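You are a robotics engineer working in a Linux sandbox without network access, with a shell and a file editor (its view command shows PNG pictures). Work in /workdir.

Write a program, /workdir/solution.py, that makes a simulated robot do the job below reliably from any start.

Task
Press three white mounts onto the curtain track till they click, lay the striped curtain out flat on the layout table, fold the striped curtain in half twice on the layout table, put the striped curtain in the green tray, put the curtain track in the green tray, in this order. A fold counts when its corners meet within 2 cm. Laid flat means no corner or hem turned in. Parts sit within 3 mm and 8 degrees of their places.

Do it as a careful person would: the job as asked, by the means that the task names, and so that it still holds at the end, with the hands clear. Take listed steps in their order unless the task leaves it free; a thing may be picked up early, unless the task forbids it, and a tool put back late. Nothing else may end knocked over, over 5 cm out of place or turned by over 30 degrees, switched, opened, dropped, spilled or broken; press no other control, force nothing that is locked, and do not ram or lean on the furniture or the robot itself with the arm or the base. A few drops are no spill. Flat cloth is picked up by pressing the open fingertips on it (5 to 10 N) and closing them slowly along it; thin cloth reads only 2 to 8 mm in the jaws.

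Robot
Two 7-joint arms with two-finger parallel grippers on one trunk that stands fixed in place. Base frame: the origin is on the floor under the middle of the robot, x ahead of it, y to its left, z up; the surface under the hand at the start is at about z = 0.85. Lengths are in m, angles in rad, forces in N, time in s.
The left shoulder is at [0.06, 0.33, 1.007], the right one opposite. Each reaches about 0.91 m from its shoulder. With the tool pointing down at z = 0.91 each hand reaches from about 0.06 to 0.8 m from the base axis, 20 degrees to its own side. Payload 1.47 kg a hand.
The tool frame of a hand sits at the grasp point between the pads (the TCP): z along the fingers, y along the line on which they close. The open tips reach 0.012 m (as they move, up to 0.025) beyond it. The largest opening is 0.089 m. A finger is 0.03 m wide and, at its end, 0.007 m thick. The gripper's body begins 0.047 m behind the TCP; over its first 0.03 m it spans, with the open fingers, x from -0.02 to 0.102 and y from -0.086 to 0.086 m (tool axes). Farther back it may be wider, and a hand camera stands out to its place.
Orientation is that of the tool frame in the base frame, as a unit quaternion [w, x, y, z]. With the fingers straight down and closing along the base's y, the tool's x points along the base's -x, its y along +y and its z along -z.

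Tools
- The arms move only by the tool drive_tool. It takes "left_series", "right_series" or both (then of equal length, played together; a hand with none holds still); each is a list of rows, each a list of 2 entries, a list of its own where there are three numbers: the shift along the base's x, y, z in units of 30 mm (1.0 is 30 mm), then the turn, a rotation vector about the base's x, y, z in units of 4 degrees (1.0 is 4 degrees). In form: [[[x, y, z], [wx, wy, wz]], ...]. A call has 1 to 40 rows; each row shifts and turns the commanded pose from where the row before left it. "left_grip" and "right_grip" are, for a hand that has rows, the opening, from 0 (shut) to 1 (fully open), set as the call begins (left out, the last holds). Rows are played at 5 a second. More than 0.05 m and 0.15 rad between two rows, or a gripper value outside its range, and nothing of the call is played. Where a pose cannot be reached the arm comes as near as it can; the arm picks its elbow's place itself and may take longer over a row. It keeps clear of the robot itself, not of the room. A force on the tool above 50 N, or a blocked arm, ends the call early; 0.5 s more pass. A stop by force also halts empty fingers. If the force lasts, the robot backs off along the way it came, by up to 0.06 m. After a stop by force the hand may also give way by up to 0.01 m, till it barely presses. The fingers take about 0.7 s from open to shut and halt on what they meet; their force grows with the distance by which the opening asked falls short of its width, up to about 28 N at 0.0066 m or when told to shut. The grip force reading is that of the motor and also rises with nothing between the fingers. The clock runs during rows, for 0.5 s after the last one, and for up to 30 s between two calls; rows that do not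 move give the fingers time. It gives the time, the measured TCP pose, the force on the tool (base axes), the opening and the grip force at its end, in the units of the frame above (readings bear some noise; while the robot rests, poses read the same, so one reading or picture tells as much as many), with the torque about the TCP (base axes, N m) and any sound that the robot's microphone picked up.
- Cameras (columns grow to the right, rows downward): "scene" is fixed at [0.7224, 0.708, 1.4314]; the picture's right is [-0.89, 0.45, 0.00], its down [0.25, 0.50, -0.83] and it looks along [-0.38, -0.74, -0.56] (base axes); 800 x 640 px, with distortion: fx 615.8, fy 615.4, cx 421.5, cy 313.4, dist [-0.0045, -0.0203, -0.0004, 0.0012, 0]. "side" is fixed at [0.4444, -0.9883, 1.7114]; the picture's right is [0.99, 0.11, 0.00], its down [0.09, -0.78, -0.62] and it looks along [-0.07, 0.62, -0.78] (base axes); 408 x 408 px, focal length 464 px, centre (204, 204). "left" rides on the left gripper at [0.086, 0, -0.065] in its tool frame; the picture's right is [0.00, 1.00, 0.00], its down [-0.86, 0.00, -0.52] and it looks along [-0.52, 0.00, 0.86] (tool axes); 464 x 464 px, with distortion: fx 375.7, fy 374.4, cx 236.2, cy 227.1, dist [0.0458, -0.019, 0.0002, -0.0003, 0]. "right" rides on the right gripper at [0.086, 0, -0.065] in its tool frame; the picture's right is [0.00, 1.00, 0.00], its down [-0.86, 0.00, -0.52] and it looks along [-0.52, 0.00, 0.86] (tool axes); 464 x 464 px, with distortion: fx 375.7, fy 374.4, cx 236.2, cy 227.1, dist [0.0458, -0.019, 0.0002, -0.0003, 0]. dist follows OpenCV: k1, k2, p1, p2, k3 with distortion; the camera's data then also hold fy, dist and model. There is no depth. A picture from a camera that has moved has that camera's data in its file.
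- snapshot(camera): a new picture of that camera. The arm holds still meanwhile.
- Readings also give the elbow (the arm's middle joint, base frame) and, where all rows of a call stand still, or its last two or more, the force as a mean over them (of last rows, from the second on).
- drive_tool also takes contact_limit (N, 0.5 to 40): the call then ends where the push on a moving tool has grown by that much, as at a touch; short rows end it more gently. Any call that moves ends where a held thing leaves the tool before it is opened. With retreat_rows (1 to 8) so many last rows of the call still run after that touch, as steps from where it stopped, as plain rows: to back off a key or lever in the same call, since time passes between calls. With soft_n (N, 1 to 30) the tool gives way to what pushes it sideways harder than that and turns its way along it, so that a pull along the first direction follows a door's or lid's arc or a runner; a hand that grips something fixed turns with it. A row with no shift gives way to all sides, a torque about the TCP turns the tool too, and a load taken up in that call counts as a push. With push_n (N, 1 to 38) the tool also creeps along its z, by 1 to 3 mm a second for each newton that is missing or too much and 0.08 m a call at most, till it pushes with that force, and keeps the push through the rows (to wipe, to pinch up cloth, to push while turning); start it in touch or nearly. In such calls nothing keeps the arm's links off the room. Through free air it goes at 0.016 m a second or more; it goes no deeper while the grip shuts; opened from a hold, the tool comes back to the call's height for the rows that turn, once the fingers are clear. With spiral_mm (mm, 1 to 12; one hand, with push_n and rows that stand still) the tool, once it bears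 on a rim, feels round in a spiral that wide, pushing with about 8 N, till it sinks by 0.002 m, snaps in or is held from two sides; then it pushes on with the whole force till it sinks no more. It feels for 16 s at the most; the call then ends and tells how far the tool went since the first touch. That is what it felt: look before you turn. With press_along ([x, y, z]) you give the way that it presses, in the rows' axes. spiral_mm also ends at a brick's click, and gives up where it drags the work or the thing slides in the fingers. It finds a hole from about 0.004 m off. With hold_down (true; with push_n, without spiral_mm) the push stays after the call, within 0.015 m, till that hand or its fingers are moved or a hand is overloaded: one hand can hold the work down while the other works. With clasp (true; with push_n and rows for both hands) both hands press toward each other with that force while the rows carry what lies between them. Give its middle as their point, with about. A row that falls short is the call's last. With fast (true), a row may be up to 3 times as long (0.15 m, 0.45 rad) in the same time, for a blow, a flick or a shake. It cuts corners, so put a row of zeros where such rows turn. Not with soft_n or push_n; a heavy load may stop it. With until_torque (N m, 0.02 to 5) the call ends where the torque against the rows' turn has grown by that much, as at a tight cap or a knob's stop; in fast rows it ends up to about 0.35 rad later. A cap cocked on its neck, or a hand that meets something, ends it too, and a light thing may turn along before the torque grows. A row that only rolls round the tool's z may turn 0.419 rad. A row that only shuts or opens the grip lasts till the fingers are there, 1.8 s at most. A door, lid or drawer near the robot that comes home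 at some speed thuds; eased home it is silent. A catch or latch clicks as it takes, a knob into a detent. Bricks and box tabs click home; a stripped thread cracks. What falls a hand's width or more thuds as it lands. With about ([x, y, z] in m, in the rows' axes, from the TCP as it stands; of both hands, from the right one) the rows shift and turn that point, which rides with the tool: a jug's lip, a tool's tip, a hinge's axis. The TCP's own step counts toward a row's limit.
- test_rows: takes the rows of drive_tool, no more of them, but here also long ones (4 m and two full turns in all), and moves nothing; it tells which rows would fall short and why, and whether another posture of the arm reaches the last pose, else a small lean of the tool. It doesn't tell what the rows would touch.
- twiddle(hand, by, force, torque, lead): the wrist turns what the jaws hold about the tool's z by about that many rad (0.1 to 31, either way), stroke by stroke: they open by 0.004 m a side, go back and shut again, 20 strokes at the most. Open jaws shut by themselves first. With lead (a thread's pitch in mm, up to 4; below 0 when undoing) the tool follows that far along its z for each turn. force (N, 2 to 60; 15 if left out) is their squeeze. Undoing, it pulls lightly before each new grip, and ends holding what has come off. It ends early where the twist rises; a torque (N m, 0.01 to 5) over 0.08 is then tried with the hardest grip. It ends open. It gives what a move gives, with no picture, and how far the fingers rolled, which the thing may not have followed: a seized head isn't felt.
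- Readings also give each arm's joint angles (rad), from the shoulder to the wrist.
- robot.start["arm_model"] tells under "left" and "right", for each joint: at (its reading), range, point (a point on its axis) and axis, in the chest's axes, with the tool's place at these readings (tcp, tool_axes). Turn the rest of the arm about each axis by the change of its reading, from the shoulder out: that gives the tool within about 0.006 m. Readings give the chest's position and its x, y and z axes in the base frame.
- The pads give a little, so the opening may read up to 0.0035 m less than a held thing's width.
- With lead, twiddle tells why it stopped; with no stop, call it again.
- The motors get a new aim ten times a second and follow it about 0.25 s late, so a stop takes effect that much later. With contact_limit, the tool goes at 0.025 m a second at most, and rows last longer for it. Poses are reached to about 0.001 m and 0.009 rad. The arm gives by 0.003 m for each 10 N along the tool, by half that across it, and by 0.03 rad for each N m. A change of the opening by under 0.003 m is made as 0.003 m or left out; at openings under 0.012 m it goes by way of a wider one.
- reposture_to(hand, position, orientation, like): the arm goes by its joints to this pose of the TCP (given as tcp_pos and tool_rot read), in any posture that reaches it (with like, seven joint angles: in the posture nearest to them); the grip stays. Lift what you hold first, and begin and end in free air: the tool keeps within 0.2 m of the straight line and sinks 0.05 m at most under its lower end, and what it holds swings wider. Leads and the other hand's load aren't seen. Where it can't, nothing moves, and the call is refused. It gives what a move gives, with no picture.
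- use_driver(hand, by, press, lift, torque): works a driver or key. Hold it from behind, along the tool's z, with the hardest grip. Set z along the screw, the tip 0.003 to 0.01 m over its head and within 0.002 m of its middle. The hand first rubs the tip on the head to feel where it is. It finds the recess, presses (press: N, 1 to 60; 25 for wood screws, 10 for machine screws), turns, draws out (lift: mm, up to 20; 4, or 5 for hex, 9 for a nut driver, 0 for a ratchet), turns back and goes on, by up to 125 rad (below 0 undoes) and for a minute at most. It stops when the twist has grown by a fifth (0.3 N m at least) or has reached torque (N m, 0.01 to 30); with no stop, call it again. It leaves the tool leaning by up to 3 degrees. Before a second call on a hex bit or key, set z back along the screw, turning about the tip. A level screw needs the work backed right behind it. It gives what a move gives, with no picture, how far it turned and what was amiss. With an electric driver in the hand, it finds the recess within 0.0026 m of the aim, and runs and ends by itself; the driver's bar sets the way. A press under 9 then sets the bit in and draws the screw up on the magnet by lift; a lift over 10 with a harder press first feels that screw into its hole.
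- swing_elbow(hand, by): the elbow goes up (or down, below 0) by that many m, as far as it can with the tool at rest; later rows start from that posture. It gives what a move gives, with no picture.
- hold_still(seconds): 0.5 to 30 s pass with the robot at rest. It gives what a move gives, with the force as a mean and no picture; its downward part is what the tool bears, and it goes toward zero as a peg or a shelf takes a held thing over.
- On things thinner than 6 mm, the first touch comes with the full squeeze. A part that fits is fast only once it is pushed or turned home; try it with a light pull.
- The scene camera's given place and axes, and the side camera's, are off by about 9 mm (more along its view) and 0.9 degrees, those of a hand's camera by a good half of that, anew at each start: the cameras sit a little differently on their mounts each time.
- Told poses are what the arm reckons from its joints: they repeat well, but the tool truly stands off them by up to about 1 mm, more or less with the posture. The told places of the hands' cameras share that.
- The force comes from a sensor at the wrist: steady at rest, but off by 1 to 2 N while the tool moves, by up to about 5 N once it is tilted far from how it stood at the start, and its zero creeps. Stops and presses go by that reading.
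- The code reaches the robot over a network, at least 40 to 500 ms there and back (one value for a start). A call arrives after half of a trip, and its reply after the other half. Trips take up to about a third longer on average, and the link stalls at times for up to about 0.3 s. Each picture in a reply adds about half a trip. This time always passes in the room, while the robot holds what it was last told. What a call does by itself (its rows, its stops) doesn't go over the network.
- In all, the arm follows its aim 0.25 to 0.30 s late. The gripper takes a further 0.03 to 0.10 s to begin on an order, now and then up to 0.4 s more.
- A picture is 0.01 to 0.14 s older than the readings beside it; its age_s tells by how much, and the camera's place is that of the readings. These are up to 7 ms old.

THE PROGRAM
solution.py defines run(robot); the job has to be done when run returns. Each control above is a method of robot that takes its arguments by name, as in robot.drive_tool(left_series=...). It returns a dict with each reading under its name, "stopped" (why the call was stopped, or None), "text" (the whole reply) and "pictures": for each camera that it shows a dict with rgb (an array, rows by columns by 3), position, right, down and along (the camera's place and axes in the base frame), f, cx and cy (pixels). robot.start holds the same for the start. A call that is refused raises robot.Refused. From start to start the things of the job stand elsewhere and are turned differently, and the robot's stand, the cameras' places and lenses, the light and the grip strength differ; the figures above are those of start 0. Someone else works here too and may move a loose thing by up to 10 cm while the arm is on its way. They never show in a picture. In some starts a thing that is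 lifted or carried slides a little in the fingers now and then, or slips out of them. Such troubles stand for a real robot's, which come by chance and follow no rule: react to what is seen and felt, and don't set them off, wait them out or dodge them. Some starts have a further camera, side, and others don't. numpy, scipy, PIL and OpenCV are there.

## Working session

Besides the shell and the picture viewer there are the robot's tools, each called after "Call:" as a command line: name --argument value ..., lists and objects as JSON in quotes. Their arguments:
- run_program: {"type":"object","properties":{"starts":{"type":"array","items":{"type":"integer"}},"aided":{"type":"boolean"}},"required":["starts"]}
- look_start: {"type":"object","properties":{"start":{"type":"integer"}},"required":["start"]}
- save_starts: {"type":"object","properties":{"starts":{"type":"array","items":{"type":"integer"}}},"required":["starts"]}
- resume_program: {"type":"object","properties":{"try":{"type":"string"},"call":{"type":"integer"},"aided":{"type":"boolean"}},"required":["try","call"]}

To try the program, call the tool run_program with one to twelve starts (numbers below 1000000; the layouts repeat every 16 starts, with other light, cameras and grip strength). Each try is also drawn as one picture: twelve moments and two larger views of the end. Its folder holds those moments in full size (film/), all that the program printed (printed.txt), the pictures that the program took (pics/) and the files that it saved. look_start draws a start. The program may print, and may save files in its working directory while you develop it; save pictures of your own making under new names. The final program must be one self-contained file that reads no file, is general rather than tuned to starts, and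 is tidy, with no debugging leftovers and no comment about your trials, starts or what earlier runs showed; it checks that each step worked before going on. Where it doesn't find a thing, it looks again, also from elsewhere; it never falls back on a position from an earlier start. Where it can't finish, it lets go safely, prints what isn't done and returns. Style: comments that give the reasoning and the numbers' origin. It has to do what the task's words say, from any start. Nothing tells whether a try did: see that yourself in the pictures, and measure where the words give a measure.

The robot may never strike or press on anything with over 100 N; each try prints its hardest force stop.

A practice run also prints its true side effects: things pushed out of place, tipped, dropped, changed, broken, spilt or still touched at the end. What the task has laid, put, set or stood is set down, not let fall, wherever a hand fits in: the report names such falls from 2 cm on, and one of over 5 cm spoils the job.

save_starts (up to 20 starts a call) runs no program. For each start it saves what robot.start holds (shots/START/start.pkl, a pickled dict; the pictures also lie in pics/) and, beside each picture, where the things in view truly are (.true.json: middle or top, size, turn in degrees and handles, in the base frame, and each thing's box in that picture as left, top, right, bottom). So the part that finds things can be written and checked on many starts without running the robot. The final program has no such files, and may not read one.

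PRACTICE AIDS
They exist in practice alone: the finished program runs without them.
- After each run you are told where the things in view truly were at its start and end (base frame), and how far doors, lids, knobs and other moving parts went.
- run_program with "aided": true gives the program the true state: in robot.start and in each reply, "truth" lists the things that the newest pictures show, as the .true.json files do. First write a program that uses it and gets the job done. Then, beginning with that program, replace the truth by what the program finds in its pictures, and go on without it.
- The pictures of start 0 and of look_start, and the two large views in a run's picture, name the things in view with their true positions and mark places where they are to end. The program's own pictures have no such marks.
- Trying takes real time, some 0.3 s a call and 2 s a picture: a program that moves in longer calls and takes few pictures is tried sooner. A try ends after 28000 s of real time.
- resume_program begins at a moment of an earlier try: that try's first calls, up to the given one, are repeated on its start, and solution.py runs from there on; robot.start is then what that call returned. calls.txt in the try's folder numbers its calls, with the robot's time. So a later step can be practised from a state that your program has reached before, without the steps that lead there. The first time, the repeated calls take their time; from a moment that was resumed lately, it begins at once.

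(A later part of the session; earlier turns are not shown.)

```bash
cd /workdir; cat prog/30_parts.py prog/50_arms.py; cat dev/build.sh dev/wrap.py
```

```text
# ---------------------------------------------------------------------------------- finding parts

def ring(centre, radius, count=16):
    angles = np.arange(count) * 2 * PI / count
    return centre + radius * np.stack([np.cos(angles), np.sin(angles)], -1)


def dark_dots(plan, least):
    """Centres of the small dark spots on a grey or white ground, the darkest first."""
    dots = plan.blurred(plan.light, 0.005) - plan.blurred(plan.light, 0.0015)
    dots[plan.blurred(plan.grey, 0.005) < 0.65] = 0
    tops = np.argwhere((dots > least) & (dots == cv2.dilate(dots, np.ones((7, 7))))
                       & (plan.distance(~plan.seen) > 0.004))
    found = []
    for row, col in sorted(tops, key=lambda top: -dots[tuple(top)]):
        if row > 0 and col > 0:
            found.append(plan.place(peak(dots[row - 1:row + 2, col - 1:col + 2])[0]
                                    + (row - 1, col - 1)))
    return found


def find_mounts(pictures, near, span, floor=TABLE):
    """Mounts that stand upright on `floor`: an evenly white disc with a dark dot in its middle.

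    The dashes on the curtains' tape are oblong and paler (0.5 under their ground at most, the
    dots 0.6 and more), and the paint spots on the table have no dot. A quarter of the disc may
    be hidden, as under the edge of the curtain.
    """
    plan = Plan(pictures, floor + MOUNT_HEIGHT, 0.001, near, span)
    found = []
    for dot in dark_dots(plan, 0.1):
        face = np.median(plan.sample(plan.light, ring(dot, 0.006)))
        depth = face - plan.sample(plan.light, dot)
        rim = ring(dot, 0.01)
        even = (plan.sample(plan.grey, rim) > 0.6) & (abs(plan.sample(plan.light, rim) - face) < 0.15)
        oblong = np.ptp(plan.sample(plan.light, ring(dot, 0.003))) > 0.35 * depth
        if depth > 0.5 and not oblong and even.mean() > 0.65:
            found.append(dot)
    return found


def has_mount(pictures, stud):
    """Whether a mount sits on this stud: its dot is 0.65 and more darker than all that is round
    it, a bare stud 0.5 at most. Of several views the steepest counts."""
    plan = Plan(pictures, TRACK_TOP + MOUNT_HEIGHT, 0.001, stud, 0.02)
    dots = plan.blurred(plan.light, 0.004) - plan.blurred(plan.light, 0.001)
    dot = plan.place(peak(dots * (norm(plan.xy - stud) < 0.005))[0])
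    depth = np.percentile(plan.sample(plan.light, ring(dot, 0.006)), 20) - plan.sample(plan.light, dot)
    return depth > 0.55 and plan.sample(plan.grey, ring(dot, 0.01)).mean() > 0.75


@dataclass
class Track:
    centre: np.ndarray
    angle: float

    def along(self, distance):
        return self.centre + np.multiply.outer(distance, unit(self.angle))

    def stud(self, number):
        """Studs are numbered -1, 0 and 1."""
        return self.along(number * STUD_PITCH)

    def distance(self, xy):
        """How far points are from the track's middle line."""
        along = np.clip((xy - self.centre) @ unit(self.angle), -TRACK_LENGTH / 2, TRACK_LENGTH / 2)
        return norm(xy - self.along(along))

    def outline(self):
        return self.along(np.linspace(-0.5, 0.5, 27) * TRACK_LENGTH)


def find_track(pictures, near, span):
    """The track: a grey bar with bare wood along both sides, which the curtains' tape lacks."""
    plan = Plan(pictures, TRACK_TOP, 0.003, near, span)
    offsets = (np.stack(np.indices((105, 105)), -1) - 52) * plan.cell
    best = (0, None)
    for angle in np.arange(0, PI, PI / 60):
        inside = abs(offsets @ unit(angle)) < 0.47 * TRACK_LENGTH
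        across = offsets @ normal(unit(angle))
        mean = lambda image, kernel: cv2.filter2D(image.astype(np.float32), -1, kernel / kernel.sum(),
                                                  borderType=cv2.BORDER_CONSTANT)
        sides = [mean(plan.wood, inside & (abs(across - v) < 0.003)) for v in (-0.02, 0.02)]
        index, score = peak(mean(plan.grey, inside & (abs(across) < 0.005))
                            + 0.4 * np.minimum(*sides))
        if score > best[0]:
            best = score, Track(plan.place(index), angle)
    return refine_track(pictures, best[1], 0.05) if best[0] > 0.8 else None


def refine_track(pictures, guess, slack):
    """Fit the track's long edges and the inner edges of its black end caps, starting from a
    guess that may be `slack` off lengthwise. None if it is not there; one end in view is enough."""
    track = fit_track_edges(pictures, guess, 0.45 * TRACK_LENGTH)
    if track is None:
        return None
    plan = Plan(pictures, TRACK_TOP, 0.0005, track.centre, (0.18 + slack, 0.005), track.angle)
    seen = plan.seen.all(1)
    light = np.where(seen, plan.light.mean(1), np.nan)
    spots = plan.middle[0] + np.arange(-slack, slack, plan.cell) / plan.cell
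    read = lambda u: np.interp(spots + u / plan.cell, np.arange(len(light)), light)
    cap = TRACK_LENGTH / 2 - 0.006          # the caps are 6 mm long
    step = sum(np.nan_to_num(read(end * (cap - 0.002)) - read(end * (cap + 0.002)))
               * np.nan_to_num(read(end * (cap + 0.003)) < -0.35) for end in (-1, 1))
    index, contrast = peak(step)
    return Track(track.along(index[0] * plan.cell - slack), track.angle) if contrast > 0.3 else None


def fit_track_edges(pictures, guess, half_length):
    """Shift and turn a stretch of track across its length so that its top face fits."""
    plan = Plan(pictures, TRACK_TOP, 0.0005, guess.centre, (half_length, 0.03), guess.angle)
    grey, light = plan.blurred(plan.grey, 0.0005), plan.blurred(plan.light, 0.0005)
    cells = lambda v: int(round(v / plan.cell))
    read = lambda image, v: np.roll(image, -cells(v), 1)
    edge, fit = TRACK_WIDTH / 2, 0
    for side in (-1, 1):
        inner, outer = side * (edge - 0.001), side * (edge + 0.001)
        # The side face that shows in slanted views may be grey too, but it is darker.
        fit = fit + (read(grey, inner) - read(grey, outer) + 0.5 * read(grey, side * 0.005)
                     + 0.5 * np.minimum(abs(read(light, inner) - read(light, outer)), 0.6)) \
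            * read(plan.distance(~plan.seen) > 0.002, outer)
    rows = np.flatnonzero(plan.seen[:, plan.middle[1]])[::4]
    if len(rows) < 20:
        return None
    u = (rows - rows.mean()) * plan.cell
    shifts, slopes = np.arange(-0.012, 0.012, plan.cell), np.arange(-0.1, 0.1, 0.002)
    cols = plan.middle[1] + (shifts[:, None, None] + slopes[:, None] * u) / plan.cell
    scores = fit[rows, np.clip(cols.round().astype(int), 0, fit.shape[1] - 1)].mean(-1)
    (shift, slope), score = peak(scores)
    if score < 1.2:
        return None
    slope = slopes[0] + slope * 0.002
    shift = shifts[0] + shift * plan.cell + slope * (plan.middle[0] - rows.mean()) * plan.cell
    return Track(guess.centre + shift * normal(unit(guess.angle)), guess.angle + slope)


def find_stud(picture, track, number):
    """A bare stud, from close by. Its top is the only thing on the middle line of the plain
    metal that has a sharp edge all the way round; shadows have a soft one on a side or two."""
    line = fit_track_edges([picture], Track(track.stud(number), track.angle), 0.03)
    if line is None:
        return None
    plan = Plan([picture], TRACK_TOP + STUD_HEIGHT, 0.00025, line.centre, (0.012, 0.006), line.angle)
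    fine = plan.blurred(plan.light, 0.00015) - plan.blurred(plan.light, 0.0007)
    slopes = np.stack(np.gradient(fine, plan.cell), -1) @ plan.frame
    edges = [np.max([abs(plan.sample(slopes @ way, plan.xy + radius * way))
                     for radius in np.linspace(0.0017, STUD_WIDTH / 2, 5)], 0) for way in ring(0, 1)]
    sharpness = plan.blurred(np.log(np.clip(edges, 10, 400)).mean(0), 0.0003)
    allowed = (line.distance(plan.xy) < 0.0016) & (norm(plan.xy - line.centre) < 0.008)
    index, score = peak(sharpness * allowed)
    return plan.place(index) if score > 4.3 else None       # studs score about 5, mounts 3.5


@dataclass(eq=False)
class Mount:
    """A loose mount: the middle of its head, and the way from its foot to its head."""
    head: np.ndarray
    axis: np.ndarray

    @staticmethod
    def resting(xy, tilt=0.0, direction=0.0):
        """Upright, on its side (tilt ON_SIDE, head toward `direction`) or on its head (PI)."""
        height = {0: MOUNT_HEIGHT - 0.004, ON_SIDE: 0.0136, PI: 0.004}[tilt]
        return Mount(at_height(xy, TABLE + height),
                     at_height(math.sin(tilt) * unit(direction), math.cos(tilt)))

    def upright(self):
        return self.axis[2] > 0.9

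    def on_side(self):
        return abs(self.axis[2]) < 0.9

    def grasp(self, yaw, pitch, shift=0.0):
        """A pose round the head, with the fingertips' lowest corner just above the table. A
        toppled mount is held by the very tips, to leave room for tilting them the other way."""
        room = self.head[2] - TABLE - (0.003 if self.upright() else 0.002) - FINGER / 2 * abs(math.sin(pitch))
        beyond = min(room / math.cos(pitch), 0.014 if self.upright() else 0.006)
        return pitched(self.head + at_height(shift * unit(yaw), 0), yaw, pitch, TIP - beyond)

    def discs(self):
        """The rims of the head (8 mm high) and of the neck, as points."""
        side = np.cross(self.axis, [0.6, 0.8, 0])
        rim = ring(0, 1) @ np.array([side, np.cross(self.axis, side)]) / norm(side)
        return [np.concatenate([self.head + along * self.axis + width / 2 * rim for along in ends])
                for width, ends in ((MOUNT_HEAD, (0.004, -0.004)), (MOUNT_NECK, (0, -0.018)))]


def inspect_mount(picture, near, misleading):
    """A score (1 at best) and the mount whose outline best fits the white near a spot.
    `misleading(ground, xy)` tells where other white things lie, by the points at which a line
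    of sight meets the table and the level of the track."""
    plan = Plan([picture], TRACK_TOP, 0.0005, near, 0.045)
    eye = picture.position
    ground = eye[:2] + (plan.xy - eye[:2]) * (eye[2] - TABLE) / (eye[2] - TRACK_TOP)
    white = ((2 * plan.grey - 1) * plan.seen).astype(np.float32)
    white[orange(plan) | ((white > 0) & misleading(ground, plan.xy))] = 0
    dots = dark_dots(Plan([picture], TABLE + MOUNT_HEIGHT, 0.001, near, 0.025), 0.25)
    fits = []
    for lie in [(0, 0), (PI, 0)] + [(ON_SIDE, angle) for angle in np.arange(36) * PI / 18]:
        shape = np.zeros(white.shape, np.uint8)
        for points in Mount.resting(near, *lie).discs():
            cells = plan.index(picture.point(picture.pixel(points), TRACK_TOP))[:, ::-1]
            cv2.fillConvexPoly(shape, cv2.convexHull(cells.round().astype(np.int32)), 1)
        kernel = 2.0 * shape - (plan.distance(shape > 0) < 0.004)
        scores = cv2.filter2D(white, -1, kernel / abs(kernel).sum(), borderType=cv2.BORDER_CONSTANT)
        index, score = peak(scores * (norm(plan.xy - near[:2]) < 0.02))
        fits.append((score, Mount.resting(plan.place(index), *lie)))
        if lie[0] == 0:     # a dot speaks for an upright mount, the more so where much is hidden
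            fits += [(0.26 + 0.75 * plan.sample(scores, dot), Mount.resting(dot)) for dot in dots]
    return max(fits, key=lambda fit: fit[0])


def find_held_mount(picture, below_tcp, within):
    """The dot of the mount in the jaws, in the tool's axes, taken to be that far under the TCP."""
    tool = picture.tool
    plan = Plan([picture], tool.p[2] - below_tcp, 0.0005, tool.p, 0.022)
    dots = plan.blurred(plan.light, 0.004) - plan.blurred(plan.light, 0.0012)
    dots[(plan.distance(~plan.seen) < 0.006) | (norm(plan.xy - tool.p[:2]) > within)] = 0
    index, contrast = peak(dots)
    return at_height(plan.place(index) - tool.p[:2], 0) @ tool.axes() if contrast > 0.15 else None


def green(plan):
    return plan.opened((plan.red < -0.45) & (plan.yellow > -0.1), 0.01)


@dataclass
class Tray:
    centre: np.ndarray
    angle: float        # of its long side, which points away from the robot

    def across(self, distance):
        """A point that far to the left of the middle."""
        return self.centre + distance * normal(unit(self.angle))

    def holds(self, points):
        local = (points - self.centre) @ np.array([unit(self.angle), normal(unit(self.angle))]).T
        return (abs(local) < np.array(TRAY_SIZE) / 2 - 0.006).all()


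def find_tray(pictures, near):
    """The green tray, if it is wholly in view."""
    plan = Plan(pictures, TRAY_RIM, 0.002, near, 0.36)
    cells = np.argwhere(largest(green(plan)))
    if len(cells) < 100:
        return None
    corners = plan.place(cv2.boxPoints(cv2.minAreaRect(cells.astype(np.float32))))
    long, short = sorted(np.diff(corners[:3], axis=0), key=norm, reverse=True)
    if abs(np.array([norm(long), norm(short)]) - TRAY_SIZE).max() > 0.025:
        return None
    return Tray(corners.mean(0), heading(long * np.sign(long[0])))


# ---------------------------------------------------------------------------------- moving

PARK = {hand: Pose([0.33, 0.45 * SIDE[hand], 1.1], PI) for hand in HANDS}
CLEAR = 0.965       # TCP height at which the fingertips pass over the heaped curtain (7 cm high)


def overhead(xy, z):
    """The pose whose camera, set at 0.54 rad to the fingers, looks straight down on xy."""
    return Pose([xy[0] - 0.04, xy[1], z], PI, (0.54, 0))


def drawn_in(hand, pose, spare=0.007):
    """The pose brought nearer the shoulder if it is at the end of the reach. With less than
    4 mm to spare the elbow may pass through straight, and the arm then stalls."""
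    return pose.shifted(min(reach_room(hand, pose) - spare, 0) * unit(azimuth(hand, pose.p)))


class Arms:
    """The robot, moved by poses instead of rows, with calibrated pictures."""

    def __init__(self, robot):
        self.robot, self.readings = robot, robot.start
        self.errors = {hand: np.zeros(6) for hand in HANDS}
        self.clicks = 0         # mounts heard to snap on, less those heard to pop off

    def call(self, control, **arguments):
        """Work a control; returns why it was stopped, or None."""
        reply = getattr(self.robot, control)(**arguments)
        for line in reply['text'].splitlines():
            if 'heard:' in line:
                self.clicks += line.count('snap') - line.count('pop')
        self.readings = {**self.readings, **reply}
        return reply['stopped']

    def pose(self, hand):
        p = self.readings[f'{hand}_tcp_pos']
        axes = Rotation.from_quat(np.roll(self.readings[f'{hand}_tool_rot'], -1)).as_matrix()
        slant = max(norm(axes[:2, 2]), 1e-9)
        lean = axes[:2, 2] / slant * math.atan2(slant, -axes[2, 2])
        yaw = -heading((Pose(p, 0, lean).axes().T @ axes)[:, 0])
        # The last joint tells in which turn the yaw lies.
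        rough = azimuth(hand, p) + SIDE[hand] * (self.readings[f'{hand}_joint angles'][6] + PI)
        return Pose(p, rough + wrap(yaw - rough), lean)

    def width(self, hand):
        return self.readings[f'{hand}_grip_width']

    def force(self, hand):
        return np.array(self.readings[f'{hand}_contact_force'])

    def holds(self, hand, least, most):
        return least < self.width(hand) < most and self.readings[f'{hand}_grip_force'] > 12

    def look(self, hand):
        self.call('snapshot', camera=hand)
        return Picture(self.readings['pictures'][hand], self.pose(hand), self.width(hand),
                       self.errors[hand])

    def move(self, paths, opening=None, step=0.04, turn=0.13, rest=0, **options):
        """Lead one or both hands through their poses, in rows of at most `step` and `turn`,
        and add `rest` rows that stand still. Returns why it was stopped, or None."""
        legs = {hand: [self.pose(hand)] + [drawn_in(hand, pose) for pose in (path if isinstance(path, list) else [path])]
                for hand, path in paths.items()}
        rows = {hand: [] for hand in paths}
        for stage in zip(*(zip(poses, poses[1:]) for poses in legs.values())):
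            count = math.ceil(max(max(norm(b.p - a.p) / step, 1e-6,
                                      math.hypot(b.yaw - a.yaw, norm(b.lean - a.lean)) / turn)
                                  for a, b in stage))
            for hand, (a, b) in zip(legs, stage):
                poses = [a.toward(b, i / count) for i in range(count + 1)]
                for old, new in zip(poses, poses[1:]):
                    spin = Rotation.from_matrix(new.axes() @ old.axes().T).as_rotvec(degrees=True)
                    rows[hand].append([((new.p - old.p) / 0.03).tolist(), (spin / 4).tolist()])
        for hand in rows:
            rows[hand] += [[[0, 0, 0], [0, 0, 0]]] * rest
            if opening is not None:
                options[f'{hand}_grip'] = (opening[hand] if isinstance(opening, dict) else opening) / OPEN
        for first in range(0, len(rows[hand]), 40):
            series = {f'{hand}_series': rows[hand][first:first + 40] for hand in rows}
            stopped = self.call('drive_tool', **series, **options)
            if stopped:
                return stopped
        return None

    def stay(self, hands, opening=None, rest=1, **options):
        """Work the jaws or press without moving."""
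        return self.move({hand: [] for hand in hands}, opening, rest=rest, **options)

    def arrived(self, goals, within):
        return all(norm(self.pose(hand).p - goal.p) < within
                   and abs(wrap(self.pose(hand).yaw - goal.yaw)) < 0.1 for hand, goal in goals.items())

    def settle(self, goals, within):
        """Move to the goals and take out what the arms fall short by."""
        for _ in range(3):
            if self.arrived(goals, within):
                break
            self.move(goals, rest=1)
        return self.arrived(goals, within)

    def rise(self, z=CLEAR):
        low = {hand: self.pose(hand).z(z) for hand in HANDS if self.pose(hand).p[2] < z - 0.005}
        if low:
            self.move(low)

    def travel(self, goals, opening=OPEN):
        """Take empty hands up, across and down to their goals; a hand without one makes room."""
        ends = {hand: drawn_in(hand, legal(hand, goals.get(hand, PARK[hand]))) for hand in HANDS}
        self.rise()
        paths = {}
        for hand, end in ends.items():
            end = end.z(max(end.p[2], CLEAR))
            paths[hand] = [drawn_in(hand, self.pose(hand).toward(end, t), 0.04) for t in (0.2, 0.6)] + [end]
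        self.move(paths, opening, step=0.07, turn=0.28, rest=1, fast=True)
        for hand in HANDS:
            self.unwind(hand, ends[hand])
        return self.settle({hand: ends[hand] for hand in goals}, 0.004)

    def unwind(self, hand, pose):
        """Bring the elbow back above the line from shoulder to wrist. Left to itself it drifts
        round the shoulder, till it hangs low over the table or the first joint is at its limit."""
        joints = self.readings[f'{hand}_joint angles']
        stalled = joints[3] < 0.45
        if abs(joints[2]) < 1.1 and not stalled:
            return
        # On the way the tool may sink by 0.05 m.
        here, pose = self.pose(hand), drawn_in(hand, pose.z(max(pose.p[2], CLEAR + 0.04)), 0.03)
        if here.p[2] < CLEAR + 0.035 and not stalled:
            self.move({hand: here.z(pose.p[2])})
        turn = azimuth(hand, pose.p)
        try:
            self.call('reposture_to', hand=hand, position=pose.p.tolist(),
                      orientation=np.roll(Rotation.from_matrix(pose.axes()).as_quat(), 1).tolist(),
                      like=[-SIDE[hand] * turn, 0, 0, 1.8, 0, 1.2, SIDE[hand] * (pose.yaw - turn) - PI])
        except self.robot.Refused:
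            self.call('swing_elbow', hand=hand, by=0.15)

    def withdraw(self):
        """Set down whatever a hand still holds, and take both hands out of the way."""
        for hand in HANDS:
            if self.holds(hand, 0.0007, OPEN):
                self.move({hand: self.pose(hand).z(TABLE + TIP)}, contact_limit=4)
                self.stay([hand], self.width(hand) + 0.02)
        self.travel({})

    def calibrate(self):
        """Look at the bare middle of the table from several sides and heights."""
        shots = [(hand, self.look(hand)) for hand in HANDS]
        for view in (lambda side: Pose([0.5, 0.16 * side, 0.99], 0.0),
                     lambda side: Pose([0.52, 0.16 * side, 0.99], PI),
                     lambda side: overhead((0.52, 0.2 * side), 1.25)):
            self.travel({hand: view(SIDE[hand]) for hand in HANDS})
            shots += [(hand, self.look(hand)) for hand in HANDS]
        self.errors = camera_errors(shots)

    def survey(self, attempt=0):
        """Three pictures that cover the table; each attempt takes them from other places."""
        x, y = [(0.5, 0.0), (0.58, 0.06), (0.44, -0.06)][attempt % 3]
        left, middle, right = (overhead((x, y + aside), 1.26) for aside in (0.32, 0, -0.32))
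        self.travel({'left': left, 'right': middle})
        pictures = [self.look(hand) for hand in HANDS]
        self.travel({'left': left, 'right': right})
        return pictures + [self.look('right')]


#!/bin/bash
# usage: build.sh [variant file]
cd /workdir
python3 - "$1" <<'PY'
import sys, glob
s = ''.join(open(f).read() for f in sorted(glob.glob('prog/*.py')))
w = open('dev/wrap.py').read().replace('#VARIANTS', open(sys.argv[1]).read() if sys.argv[1] else '')
open('solution.py', 'w').write(s + w)
compile(s + w, 'solution.py', 'exec')
PY
python3 -m pyflakes solution.py 2>/dev/null | head


# ======================= DEV WRAPPER (not part of the final program)
import os, time, traceback, builtins, functools
_LOG = open('log.txt', 'w')
START = int(os.getcwd().split('start')[-1]) if 'start' in os.getcwd() else 0
def log(*a):
    _LOG.write(' '.join(str(x) for x in a) + '\n'); _LOG.flush()
np.set_printoptions(precision=4, suppress=True, legacy='1.25')
class _Proxy:
    def __init__(s, r): s.r = r; s.start = r.start; s.Refused = r.Refused; s.n = 0; s.clock = r.start.get('clock', 0); s.truth = r.start.get('truth')
    def __getattr__(s, name):
        def f(**kw):
            t = time.time(); r = getattr(s.r, name)(**kw); s.n += 1
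            opts = {k: (round(v, 2) if isinstance(v, float) else v) for k, v in kw.items() if not k.endswith('series') and k not in ('position', 'orientation', 'like')}
            rows = [f'{k[0]}{len(v)}' for k, v in kw.items() if k.endswith('series')]
            extra = [l[:150] for l in r['text'].split('\n') if not l.startswith(('left', 'right', 'chest', 'clock', 'taken', 'stopped'))]
            line = f'[{s.n} {name[:5]} {" ".join(rows)} {opts} t={r.get("clock", s.clock):.0f} real {time.time() - t:.0f}] {(r["stopped"] or "")[:90]} {" ".join(extra)}'
            s.clock = r.get('clock', s.clock)
            if 'left_tcp_pos' in r:
                for h in HANDS:
                    if r[h + '_tcp_pos'][2] < 0.96 or r[h + '_grip_force'] > 5 or r['stopped']:
                        line += f' | {h[0]} {r[h + "_tcp_pos"]} F{r[h + "_contact_force"]} w{r[h + "_grip_width"]} gf{r[h + "_grip_force"]}'
            log(line)
            if 'left_elbow' in r and name != 'snapshot': log('   J', *[f"{h[0]} {np.round(r[h + '_joint angles'], 1).tolist()} e{np.round(r[h + '_elbow'], 2).tolist()}" for h in HANDS])
            if r.get('truth'):
                s.truth = r['truth']
                for t in r['truth']:
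                    if t['name'] == 'striped curtain': log('   T curtain', t['own_corners'], 'top', t['top_z'], 'open', t['lies_open'])
                log('   T', *[f"{t['name'][-5:]} {t['centre']} y{t.get('yaw')} t{t.get('tilt')};" for t in r['truth'] if t['name'] in ('track mount', 'curtain track')])
            return r
        return f
def _trace(cls, *names):
    for name in names:
        def deco(fn, name=name):
            @functools.wraps(fn)
            def g(*a, **k):
                log('>', name, *[x for x in a[1:] if isinstance(x, (str, int, float, Pose, Track))]); r = fn(*a, **k)
                if isinstance(r, (bool, Track, np.ndarray, tuple)) or cls is None: log('<', name, r)
                if isinstance(r, Scene): log('< scene', r.track, 'loose', [(m.head[:2].round(4).tolist(), *([] if m.upright() else [m.axis.round(2).tolist()])) for m in r.loose], 'bare', r.bare, 'edge', r.table.edge)
                if isinstance(r, Cloth):
                    q = r.quadrangle(); log('< cloth', 'flaw %.3f' % r.flaw(), 'rag %.3f' % q[1], 'box', q[0].round(3).tolist(), 'corners', [(c.xy.round(3).tolist(), int(c.taped), int(c.clear)) for c in r.corners()])
                return r
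            return g
        if cls is None: globals()[name] = deco(globals()[name])
        elif hasattr(cls, name): setattr(cls, name, deco(getattr(cls, name)))
def resumed(robot, name):
    import pickle
    errors, d = pickle.load(open(f'/workdir/runs/{name}/state.pkl', 'rb'))
    table = Table.__new__(Table); table.__dict__.update(d); table.plan = Plan.__new__(Plan); table.plan.__dict__.update(d['plan'])
    arms = Arms(robot); arms.errors = errors; arms.clicks = 3
    if 'left_tcp_pos' not in arms.readings: arms.call('hold_still', seconds=0.5)
    return arms, table
def counter():
    n = int(open('/workdir/dev/counter').read()); open('/workdir/dev/counter', 'w').write(str(n + 1)); return n
def see(arms, text=''):
    arms.call('snapshot', camera='scene')
    for t in arms.readings.get('truth') or []:
        if t['name'] == 'striped curtain': 
            c = np.array(t['own_corners']); print(text, (c * 1000).round().astype(int).tolist(), t['top_z'], t['lies_open'], 'gaps', [int(1000 * norm(c[i] - c[j])) for i in range(4) for j in range(i) if norm(c[i] - c[j]) < 0.1]); return c
#VARIANTS
_trace(TrackWork, 'survey', 'move_track', 'take', 'fit_one', 'stand_mount', 'seat', 'press', 'press_all', 'into_tray', 'right_mount')
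_trace(CurtainWork, 'look', 'pinch', 'drag', 'lay', 'fold', 'spread', 'tow', 'swivel', 'pull_aside', 'lay_flat', 'unfold')
_trace(None, 'find_stud', 'find_held_mount', 'find_tray')
_run = run
def run(robot):
    global PROXY
    PROXY = _Proxy(robot)
    try: _run(PROXY)
    except Exception: log(traceback.format_exc()); print(traceback.format_exc()[-300:])
    log('END cpu', time.process_time())
```

```bash
cd /workdir/dev; cat ls.py | head -30; cat lv.py; python3 ls.py 081_start56 -c | tail -60 | cut -c1-220
```

```text
# compact log: ls.py run [from_call to_call] ; flags: -a all calls, -c curtain truth only
import sys, re
args = [a for a in sys.argv[1:] if not a.startswith('-')]; fl = ''.join(a for a in sys.argv[1:] if a.startswith('-'))
lo, hi = (int(args[1]), int(args[2])) if len(args) > 2 else (0, 9999)
n = 0; last = {}
def short(l):
    l = re.sub(r'array\(|np\.float64\(|Pose\(p=|Track\(centre=|\)|lean=|angle=|\'', '', l)
    l = re.sub(r'(\d\.\d{4})\d+', r'\1', l); l = re.sub(r'\[-?0\.,? +-?0\.\]', '', l)
    l = re.sub(r'stopped in row \d+ \((\w)\w+ hand: ', r'STOP \1 ', l); l = l.replace('the force on the tool changed by as much as was asked; the c', 'touch').replace('the force on the tool changed by as much as was asked; the', 'touch')
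    l = re.sub(r' real \d+', '', l); l = re.sub(r'(left|right)_grip', 'g', l); l = re.sub(r' +', ' ', l).replace(' 0.', ' .').replace('[0.', '[.').replace('-0.', '-.').replace('w0.', 'w.').replace(', ', ' ')
    return l
for l in open(f'/workdir/runs/{args[0]}/log.txt'):
    l = l.rstrip()
    m = re.match(r'\[(\d+) ', l)
    if m: n = int(m.group(1))
    if l.startswith('   J') and 'j' not in fl: continue
    if l.startswith('   T'):
        key = 'c' if 'T curtain' in l else 'm'
        v = [float(x) for x in re.findall(r'-?\d+\.\d+', re.sub(r'y-?[\d.]+', '', l))] + [int(t) / 5000 for t in re.findall(r' t(\d+);', l)]
        if key in last and len(last[key]) == len(v) and max([abs(a - b) for a, b in zip(v, last[key])] + [0]) < 0.0025: continue
        if 'a' not in fl and not pending: continue
        last[key] = v
        if lo <= n <= hi and not ('c' in fl and key == 'm') and not ('m' in fl and key == 'c'): print('  ', short(re.sub(r' y-?[\d.]+ t0;', ';', l).replace('mount ', '')))
        continue
    if m:
        pending = 'snaps' in l or 'stopped' in l or 'heard' in l
        if 'a' not in fl and not ('heard' in l or ('stopped' in l and 'changed by as much' not in l)): continue
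        l = re.sub(r'\| [lr] \[[^\]]*, 1\.\d+\] F\[[^\]]*\] w[\d.]+ gf[0-4]\.\d', '', l)
    if l.startswith(('> survey', '> find', '> look', '< take True', '< pinch True', 'PRESSVAR', '< seat True', '> inspect', '< inspect')): continue
    if lo <= n <= hi: print(f'{n}' if not m else '', short(l)[:330])
# lv.py run... : all looks after the first unfold, one row a run
from off import *
ims = []; W = 200; N = 7
for run in runs(*sys.argv[1:]) if '_' not in sys.argv[1] else sys.argv[1:]:
    ev = events(run); i = [k for k, e in enumerate(ev) if any(a.startswith('> unfold') for a in e['after'])]
    if not i: continue
    sel = [e for e in ev[i[0] + 1:] if e['stage'] == 'look'][:N]; row = []
    for e in sel:
        p = epic(e); c = e['curtain'][:, :2].mean(0)
        pl = Plan([p], TABLE + 0.005, 0.56 / W, (0.44, 0), 0.28); im = plan_rgb(pl, [p], TABLE + 0.005)
        for q, col in zip(e['curtain'], [(255, 0, 0), (0, 255, 0), (255, 0, 255), (255, 255, 0)]): cv2.circle(im, px(pl, q[:2]), 2, col, -1)
        nxt = [a.split()[1] for a in e['after'] if a.startswith('>')]
        row.append(tag(flip(im), p.name + ' ' + (nxt[0] if nxt else '')))
    ims += row + [np.zeros_like(row[0])] * (N - len(row))
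mont(ims, '/workdir/view/m.png', N)
 [37 drive r25 {} t=58] STOP r the held thing left the tool; the commanded pose is now the | r [.5375 .1496 .9312] F[-.2 .0 .3] w.0 gf18.5
43 > move_track [ .7  -.41] 1.5707
46 > take right [.5064 .2  .8785] yaw=-3.1968 .018 .042
60 > lay_flat
62 < cloth flaw .204 rag .021 box [[.336 .331] [.528 .264] [.538 .478] [.33 .522]] corners [([.314 .403] 0 0 ([.528 .284] 1 0 ([.541 .456] 1 0 ([.505 .497] 1 0 ([.381 .528] 0 0]
62 > drag
62 > pinch
    T curtain [[.336 .221 .851] [.315 .082 .851] [.449 -.148 .859] [.607 .057 .851]] top .89 open .51
78 < cloth flaw .166 rag .017 box [[.324 -.001] [.41 -.222] [.618 .077] [.333 .24]] corners [([.424 -.2] 1 0 ([.609 .059] 1 1 ([.339 .218] 0 1 ([.323 .17] 0 0]
78 > lay
78 > pinch
97 < lay True
    T curtain [[.657 .101 .851] [.26 .095 .86] [.25 -.229 .855] [.664 -.231 .853]] top .86 open .98
101 < cloth flaw .011 rag .006 box [[.25 -.231] [.664 -.231] [.663 .105] [.258 .099]] corners [([.252 -.229] 1 1 ([.665 -.231] 1 1 ([.657 .103] 0 1 ([.258 .098] 0 1]
101 < cloth flaw .011 rag .006 box [[.25 -.231] [.664 -.231] [.663 .105] [.258 .099]] corners [([.252 -.229] 1 1 ([.665 -.231] 1 1 ([.657 .103] 0 1 ([.258 .098] 0 1]
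101 > smooth
    T curtain [[.668 .102 .851] [.263 .135 .856] [.24 -.194 .858] [.645 -.227 .853]] top .861 open .98
111 < cloth flaw .008 rag .006 box [[.242 -.194] [.645 -.226] [.674 .106] [.264 .138]] corners [([.24 -.195] 1 1 ([.647 -.227] 1 1 ([.67 .103] 0 1 ([.262 .135] 0 1]
111 > fold 0
111 > pinch
    T curtain [[.279 .165 .859] [.275 .16 .863] [.272 -.168 .859] [.272 -.168 .851]] top .863 open .51
127 < cloth flaw .121 rag .004 box [[.272 -.169] [.48 -.167] [.478 .168] [.273 .167]] corners [([.271 -.17] 1 1 ([.479 -.168] 1 0 ([.476 .169] 0 0 ([.273 .166] 0 1]
127 GAPS F1 [7 8] [[-4,-5],[-7,-333],[-7,-333]]
127 > fold .12
127 > pinch
142 < pinch False
    T curtain [[.286 .162 .859] [.281 .155 .862] [.272 -.158 .858] [.272 -.159 .851]] top .868 open .47
144 < cloth flaw .122 rag .005 box [[.27 -.159] [.476 -.157] [.482 .156] [.278 .165]] corners [([.272 -.16] 1 1 ([.48 -.157] 1 0 ([.484 .155] 0 0 ([.28 .163] 0 1]
144 > fold .12
144 > pinch
    T curtain [[.298 .027 .86] [.29 .014 .864] [.284 .023 .851] [.292 .028 .851]] top .871 open .26
160 < cloth flaw .201 rag .006 box [[.281 -.142] [.489 -.146] [.497 .023] [.291 .029]] corners [([.289 -.142] 0 0 ([.49 -.142] 0 0 ([.493 .019] 0 0 ([.296 .027] 0 0]
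160 > checked 2
162 < cloth flaw .199 rag .005 box [[.28 -.143] [.488 -.146] [.497 .023] [.289 .031]] corners [([.284 -.14] 0 0 ([.49 -.141] 0 0 ([.497 .016] 0 0 ([.294 .028] 0 0]
162 GAPS F2 [15 17 16 10 19 9] [[-8,-13],[-14,-4],[-6,1]]
162 > unfold
162 > pinch
180 > lay_flat
    T curtain [[.381 -.065 .851] [.617 .093 .854] [.283 .114 .855] [.209 -.039 .851]] top .87 open .58
183 < cloth flaw .124 rag .011 box [[.272 -.154] [.576 -.102] [.624 .094] [.283 .114]] corners [([.273 -.159] 1 0 ([.569 -.109] 0 0 ([.617 .095] 0 1 ([.284 .115] 1 1]
183 > lay
183 > pinch
202 < lay True
    T curtain [[.244 -.209 .851] [.654 -.224 .855] [.629 .088 .863] [.259 .125 .851]] top .871 open .97
206 < cloth flaw .026 rag .018 box [[.24 -.21] [.656 -.226] [.657 .097] [.258 .127]] corners [([.244 -.209] 0 1 ([.656 -.225] 0 1 ([.661 .063] 0 0 ([.63 .1] 1 0 ([.256 .125] 1 1]
206 > swivel
    T curtain [[.273 .145 .851] [.191 -.022 .855] [.448 -.113 .87] [.536 .165 .851]] top .888 open .5
213 < cloth flaw .169 rag .020 box [[.189 -.039] [.42 -.149] [.548 .186] [.315 .163]] corners [([.435 -.134] 0 0 ([.448 -.1] 1 0 ([.537 .167] 1 1 ([.275 .145] 0 0 ([.183 -.021] 0 1]
213 > lay
213 > pinch
232 < lay True
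    T curtain [[.326 .115 .851] [.381 -.239 .857] [.674 -.218 .868] [.637 .089 .85]] top .882 open .76
236 < cloth flaw .069 rag .026 box [[.387 -.243] [.648 -.221] [.647 .117] [.312 .121]] corners [([.335 -.071] 0 0 ([.381 -.239] 0 1 ([.688 -.225] 1 1 ([.667 -.175] 1 0 ([.327 .115] 0 1]
236 > swivel
    T curtain [[.55 .133 .851] [.277 .193 .856] [.269 -.097 .867] [.422 -.113 .85]] top .883 open .51
246 < cloth flaw .132 rag .021 box [[.249 -.078] [.453 -.12] [.562 .132] [.273 .201]] corners [([.273 -.102] 1 0 ([.549 .133] 0 0 ([.277 .194] 0 1]
246 > lay
246 > pinch
    T curtain [[.199 .047 .825] [.172 .12 1.149] [.076 .211 .91] [.127 .066 .754]] top 1.177 open .14
259 END cpu 16.9811
```

```bash
cd /workdir/dev; cat fa.py; python3 fa.py 081 | cut -c1-220; python3 fa.py 080 | cut -c1-220;  python3 fa.py 079 | cut -c1-220
```

```text
# every F2 pinch: finger places against the true edges, and what came of it
import sys, re, ast, glob, numpy as np
np.set_printoptions(legacy='1.25')
I = lambda v: ' '.join('%3d' % round(x) for x in v)
rows = []
for run in sys.argv[1:]:
  for f in sorted(glob.glob(f'/workdir/runs/{run}_start*/log.txt')):
    on = False; rec = []; cur = {}; box = None
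    for l in open(f):
        if l.startswith('< cloth'): box = np.array(ast.literal_eval(l[l.index('[['):l.index(']]') + 2])) * 1000
        if l.startswith('> fold '): on = True; rec.append(dict(first=None, hang=None, tab=None, open=None, shut=None, box=box))
        elif l.startswith('> look'): on = False
        if l.startswith('   T curtain'): c = np.array(ast.literal_eval(l[l.index('[['):l.index(']]') + 2])) * 1000
        if not on: continue
        r = rec[-1]
        if l.startswith('['):
            cur = {h: (np.array(ast.literal_eval(p)) * 1000, round(float(w) * 1000, 1)) for h, p, w in re.findall(r'\| ([lr]) (\[[^\]]*\]) F\[[^\]]*\] w([\d.]+)', l)}; line = l
            if 'push_n' in l and r['open'] is None and len(cur) == 2: r['open'] = dict(cur); r['first'] = c
            if r['open'] and r['shut'] is None and 'push_n' not in l and len(cur) == 2: r['shut'] = dict(cur)
        if l.startswith('   T curtain'):
            if c[:, 2].max() < 850 and c[:, 2].min() < 835: r['hang'] = c, dict(cur)
            r['last'] = c
    n = 0
    for r in rec:
        c0 = r['first']
        if c0 is None or r['shut'] is None or np.linalg.norm(c0[0] - c0[1]) > 60 or np.linalg.norm(c0[0] - c0[3]) < 200: continue
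        n += 1
        o = [1, 0, 3, 2] if c0[0, 1] > 0 else [3, 2, 1, 0]
        (p, w), (pf, wf) = r['open']['r'], r['open']['l']
        s, m = p[1] + w / 2, p[1] - w / 2
        box = r['box']; far = box[np.argsort(box[:, 0])[2:]]; fl, fr = far[:, 1].max(), far[:, 1].min(); nr = box[np.argsort(box[:, 0])[:2]]
        line = f"{f.split('/')[-2].replace('_start', '.'):7s} n{n} S {I(c0[o[:2], 1] - s)} M {I(m - c0[o[2:], 1])} o{w:3.0f} in{p[0] - c0[o, 0].mean():3.0f} far {I([fl - pf[1] - wf / 2, pf[1] - wf / 2 - fr])} w {r['shut']['r'][1]:4.1f} {r['shut']['l'][1]:4.1f}"
        if r['hang'] and 'r' in r['hang'][1]:
            ch, hh = r['hang']; e = r['last']
            line += ' hang ' + I(hh['r'][0][2] - 25 - ch[o, 2]) + ' lat ' + I(ch[o, 1] - ch[o, 1].mean()) + ' max %d' % max(np.linalg.norm(a - b) for a in e for b in e)
        rows.append((c0[o[0], 1] - s, line))
for _, l in sorted(rows): print(l)
081.56  n2 S 128 135 M 137 136 o 49 in  8 far 134 131 w  3.5  3.1
081.40  n2 S 129 138 M 131 134 o 49 in 11 far 140 136 w  2.7  3.2
081.40  n3 S 129 139 M 132 137 o 52 in 10 far 142 137 w  3.2  3.2 hang 136 154 140 152 lat  -3   3  -6   7 max 20
081.36  n2 S 136 140 M 141 135 o 49 in 12 far 144 140 w  3.6  2.9 hang 138 151 156 152 lat -14  -5   8  10 max 26
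081.56  n1 S 138 142 M 144 144 o 47 in 11 far 145 143 w  2.0  2.3
081.40  n4 S 138 146 M 147 143 o 47 in  7 far 144 141 w  2.0  3.2
081.46  n1 S 138 142 M 144 148 o 47 in 12 far 146 142 w  4.0  3.6 hang 152 155 158 154 lat   4   4  -2  -7 max 17
081.62  n1 S 138 141 M 145 143 o 47 in 12 far 146 142 w  3.2  3.2
081.45  n1 S 139 142 M 146 142 o 47 in 10 far 145 142 w  4.8  3.6 hang 148 152 158 152 lat  -2   4   2  -4 max 12
081.63  n1 S 139 144 M 143 146 o 47 in 11 far 145 141 w  3.2  4.0 hang 148 153 150 149 lat   0   1   3  -3 max 17
081.40  n1 S 139 147 M 142 144 o 47 in 10 far 146 141 w  2.0  2.7
081.65  n1 S 140 145 M 144 141 o 47 in 13 far 147 142 w  3.5  3.5 hang 150 154 156 152 lat   1  -3   0   1 max 9
081.46  n2 S 140 139 M 148 145 o 47 in 12 far 147 145 w  3.6  3.2 hang 154 153 154 152 lat   5   5  -5  -6 max 21
081.63  n2 S 140 147 M 141 145 o 47 in  8 far 145 139 w  2.5  4.0
081.61  n1 S 141 142 M 144 144 o 47 in 12 far 145 144 w  4.0  3.1 hang 149 155 156 153 lat  -4   4   2  -3 max 9
081.58  n1 S 142 143 M 144 141 o 47 in 11 far 144 140 w  3.5  4.8 hang 149 153 155 150 lat  -6  -8   4  10 max 14
081.49  n1 S 142 141 M 144 142 o 48 in 12 far 146 142 w  3.6  2.7 hang 146 152 155 151 lat  -2   2   2  -2 max 13
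081.36  n1 S 143 146 M 142 142 o 48 in 11 far 144 141 w  2.9  3.2
081.66  n1 S 143 142 M 143 141 o 47 in 10 far 144 143 w  3.9  3.1 hang 151 155 161 153 lat  -8  -6   9   6 max 18
081.62  n2 S 144 142 M 144 143 o 47 in 11 far 144 142 w  3.6  4.4 hang 145 150 149 145 lat  -4   2   6  -4 max 13
081.36  n3 S 144 144 M 143 142 o 47 in 10 far 145 140 w  3.2  3.2 hang 150 148 149 151 lat -14 -13  12  16 max 23
080.46  n1 S 126 133 M 131 135 o 70 in 16 far 134 134 w 25.2 26.0 hang 144 160 162 148 lat   0   2   6  -7 max 20
080.63  n2 S 127 130 M 135 133 o 42 in 16 far 133 132 w 27.6 26.4
080.63  n1 S 127 132 M 133 134 o 70 in 16 far 134 132 w 27.2 26.0
080.58  n1 S 128 131 M 133 133 o 69 in 16 far 133 133 w 26.4 27.9 hang 143 159 162 148 lat  -7   4   4  -2 max 21
080.36  n1 S 128 136 M 130 133 o 70 in 15 far 132 134 w 25.3 26.4 hang 147 176 146 148 lat  -5  13  -3  -4 max 34
080.62  n1 S 130 134 M 136 137 o 63 in 15 far 137 137 w 23.9 26.0 hang 139 156 160 144 lat  -6   3   6  -3 max 20
080.45  n1 S 132 133 M 139 138 o 62 in 15 far 137 137 w 24.8 24.8 hang 140 144 146 144 lat  -6   2   6   0 max 10
080.56  n1 S 133 134 M 136 137 o 62 in 16 far 137 137 w 23.8 25.0 hang 134 152 152 143 lat  -6   6   4  -3 max 15
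080.66  n1 S 133 134 M 137 137 o 62 in 16 far 137 137 w 24.4 24.7 hang 135 166 141 138 lat  -7  17  -7  -4 max 39
080.65  n2 S 134 136 M 140 140 o 34 in 13 far 132 132 w 18.7 19.5
080.40  n1 S 135 140 M 139 139 o 57 in 16 far 142 139 w 19.5 19.2 hang 136 155 157 141 lat -12  -4  16   0 max 34
080.65  n4 S 136 137 M 142 136 o 38 in 10 far 132 132 w 18.7 19.5
080.65  n3 S 136 137 M 143 140 o 35 in 11 far 133 131 w 19.5 19.1
080.65  n1 S 136 138 M 144 141 o 54 in 16 far 140 141 w 19.5 19.5
080.61  n1 S 137 136 M 141 140 o 56 in 16 far 141 141 w 19.5 21.1 hang 140 153 157 142 lat  -5   3   6  -5 max 21
080.49  n2 S 137 139 M 142 138 o 41 in 15 far 139 140 w 20.0 18.4 hang 151 158 159 153 lat  -4   1   5  -1 max 10
080.49  n1 S 138 139 M 141 138 o 55 in 17 far 141 140 w 19.6 18.4
```

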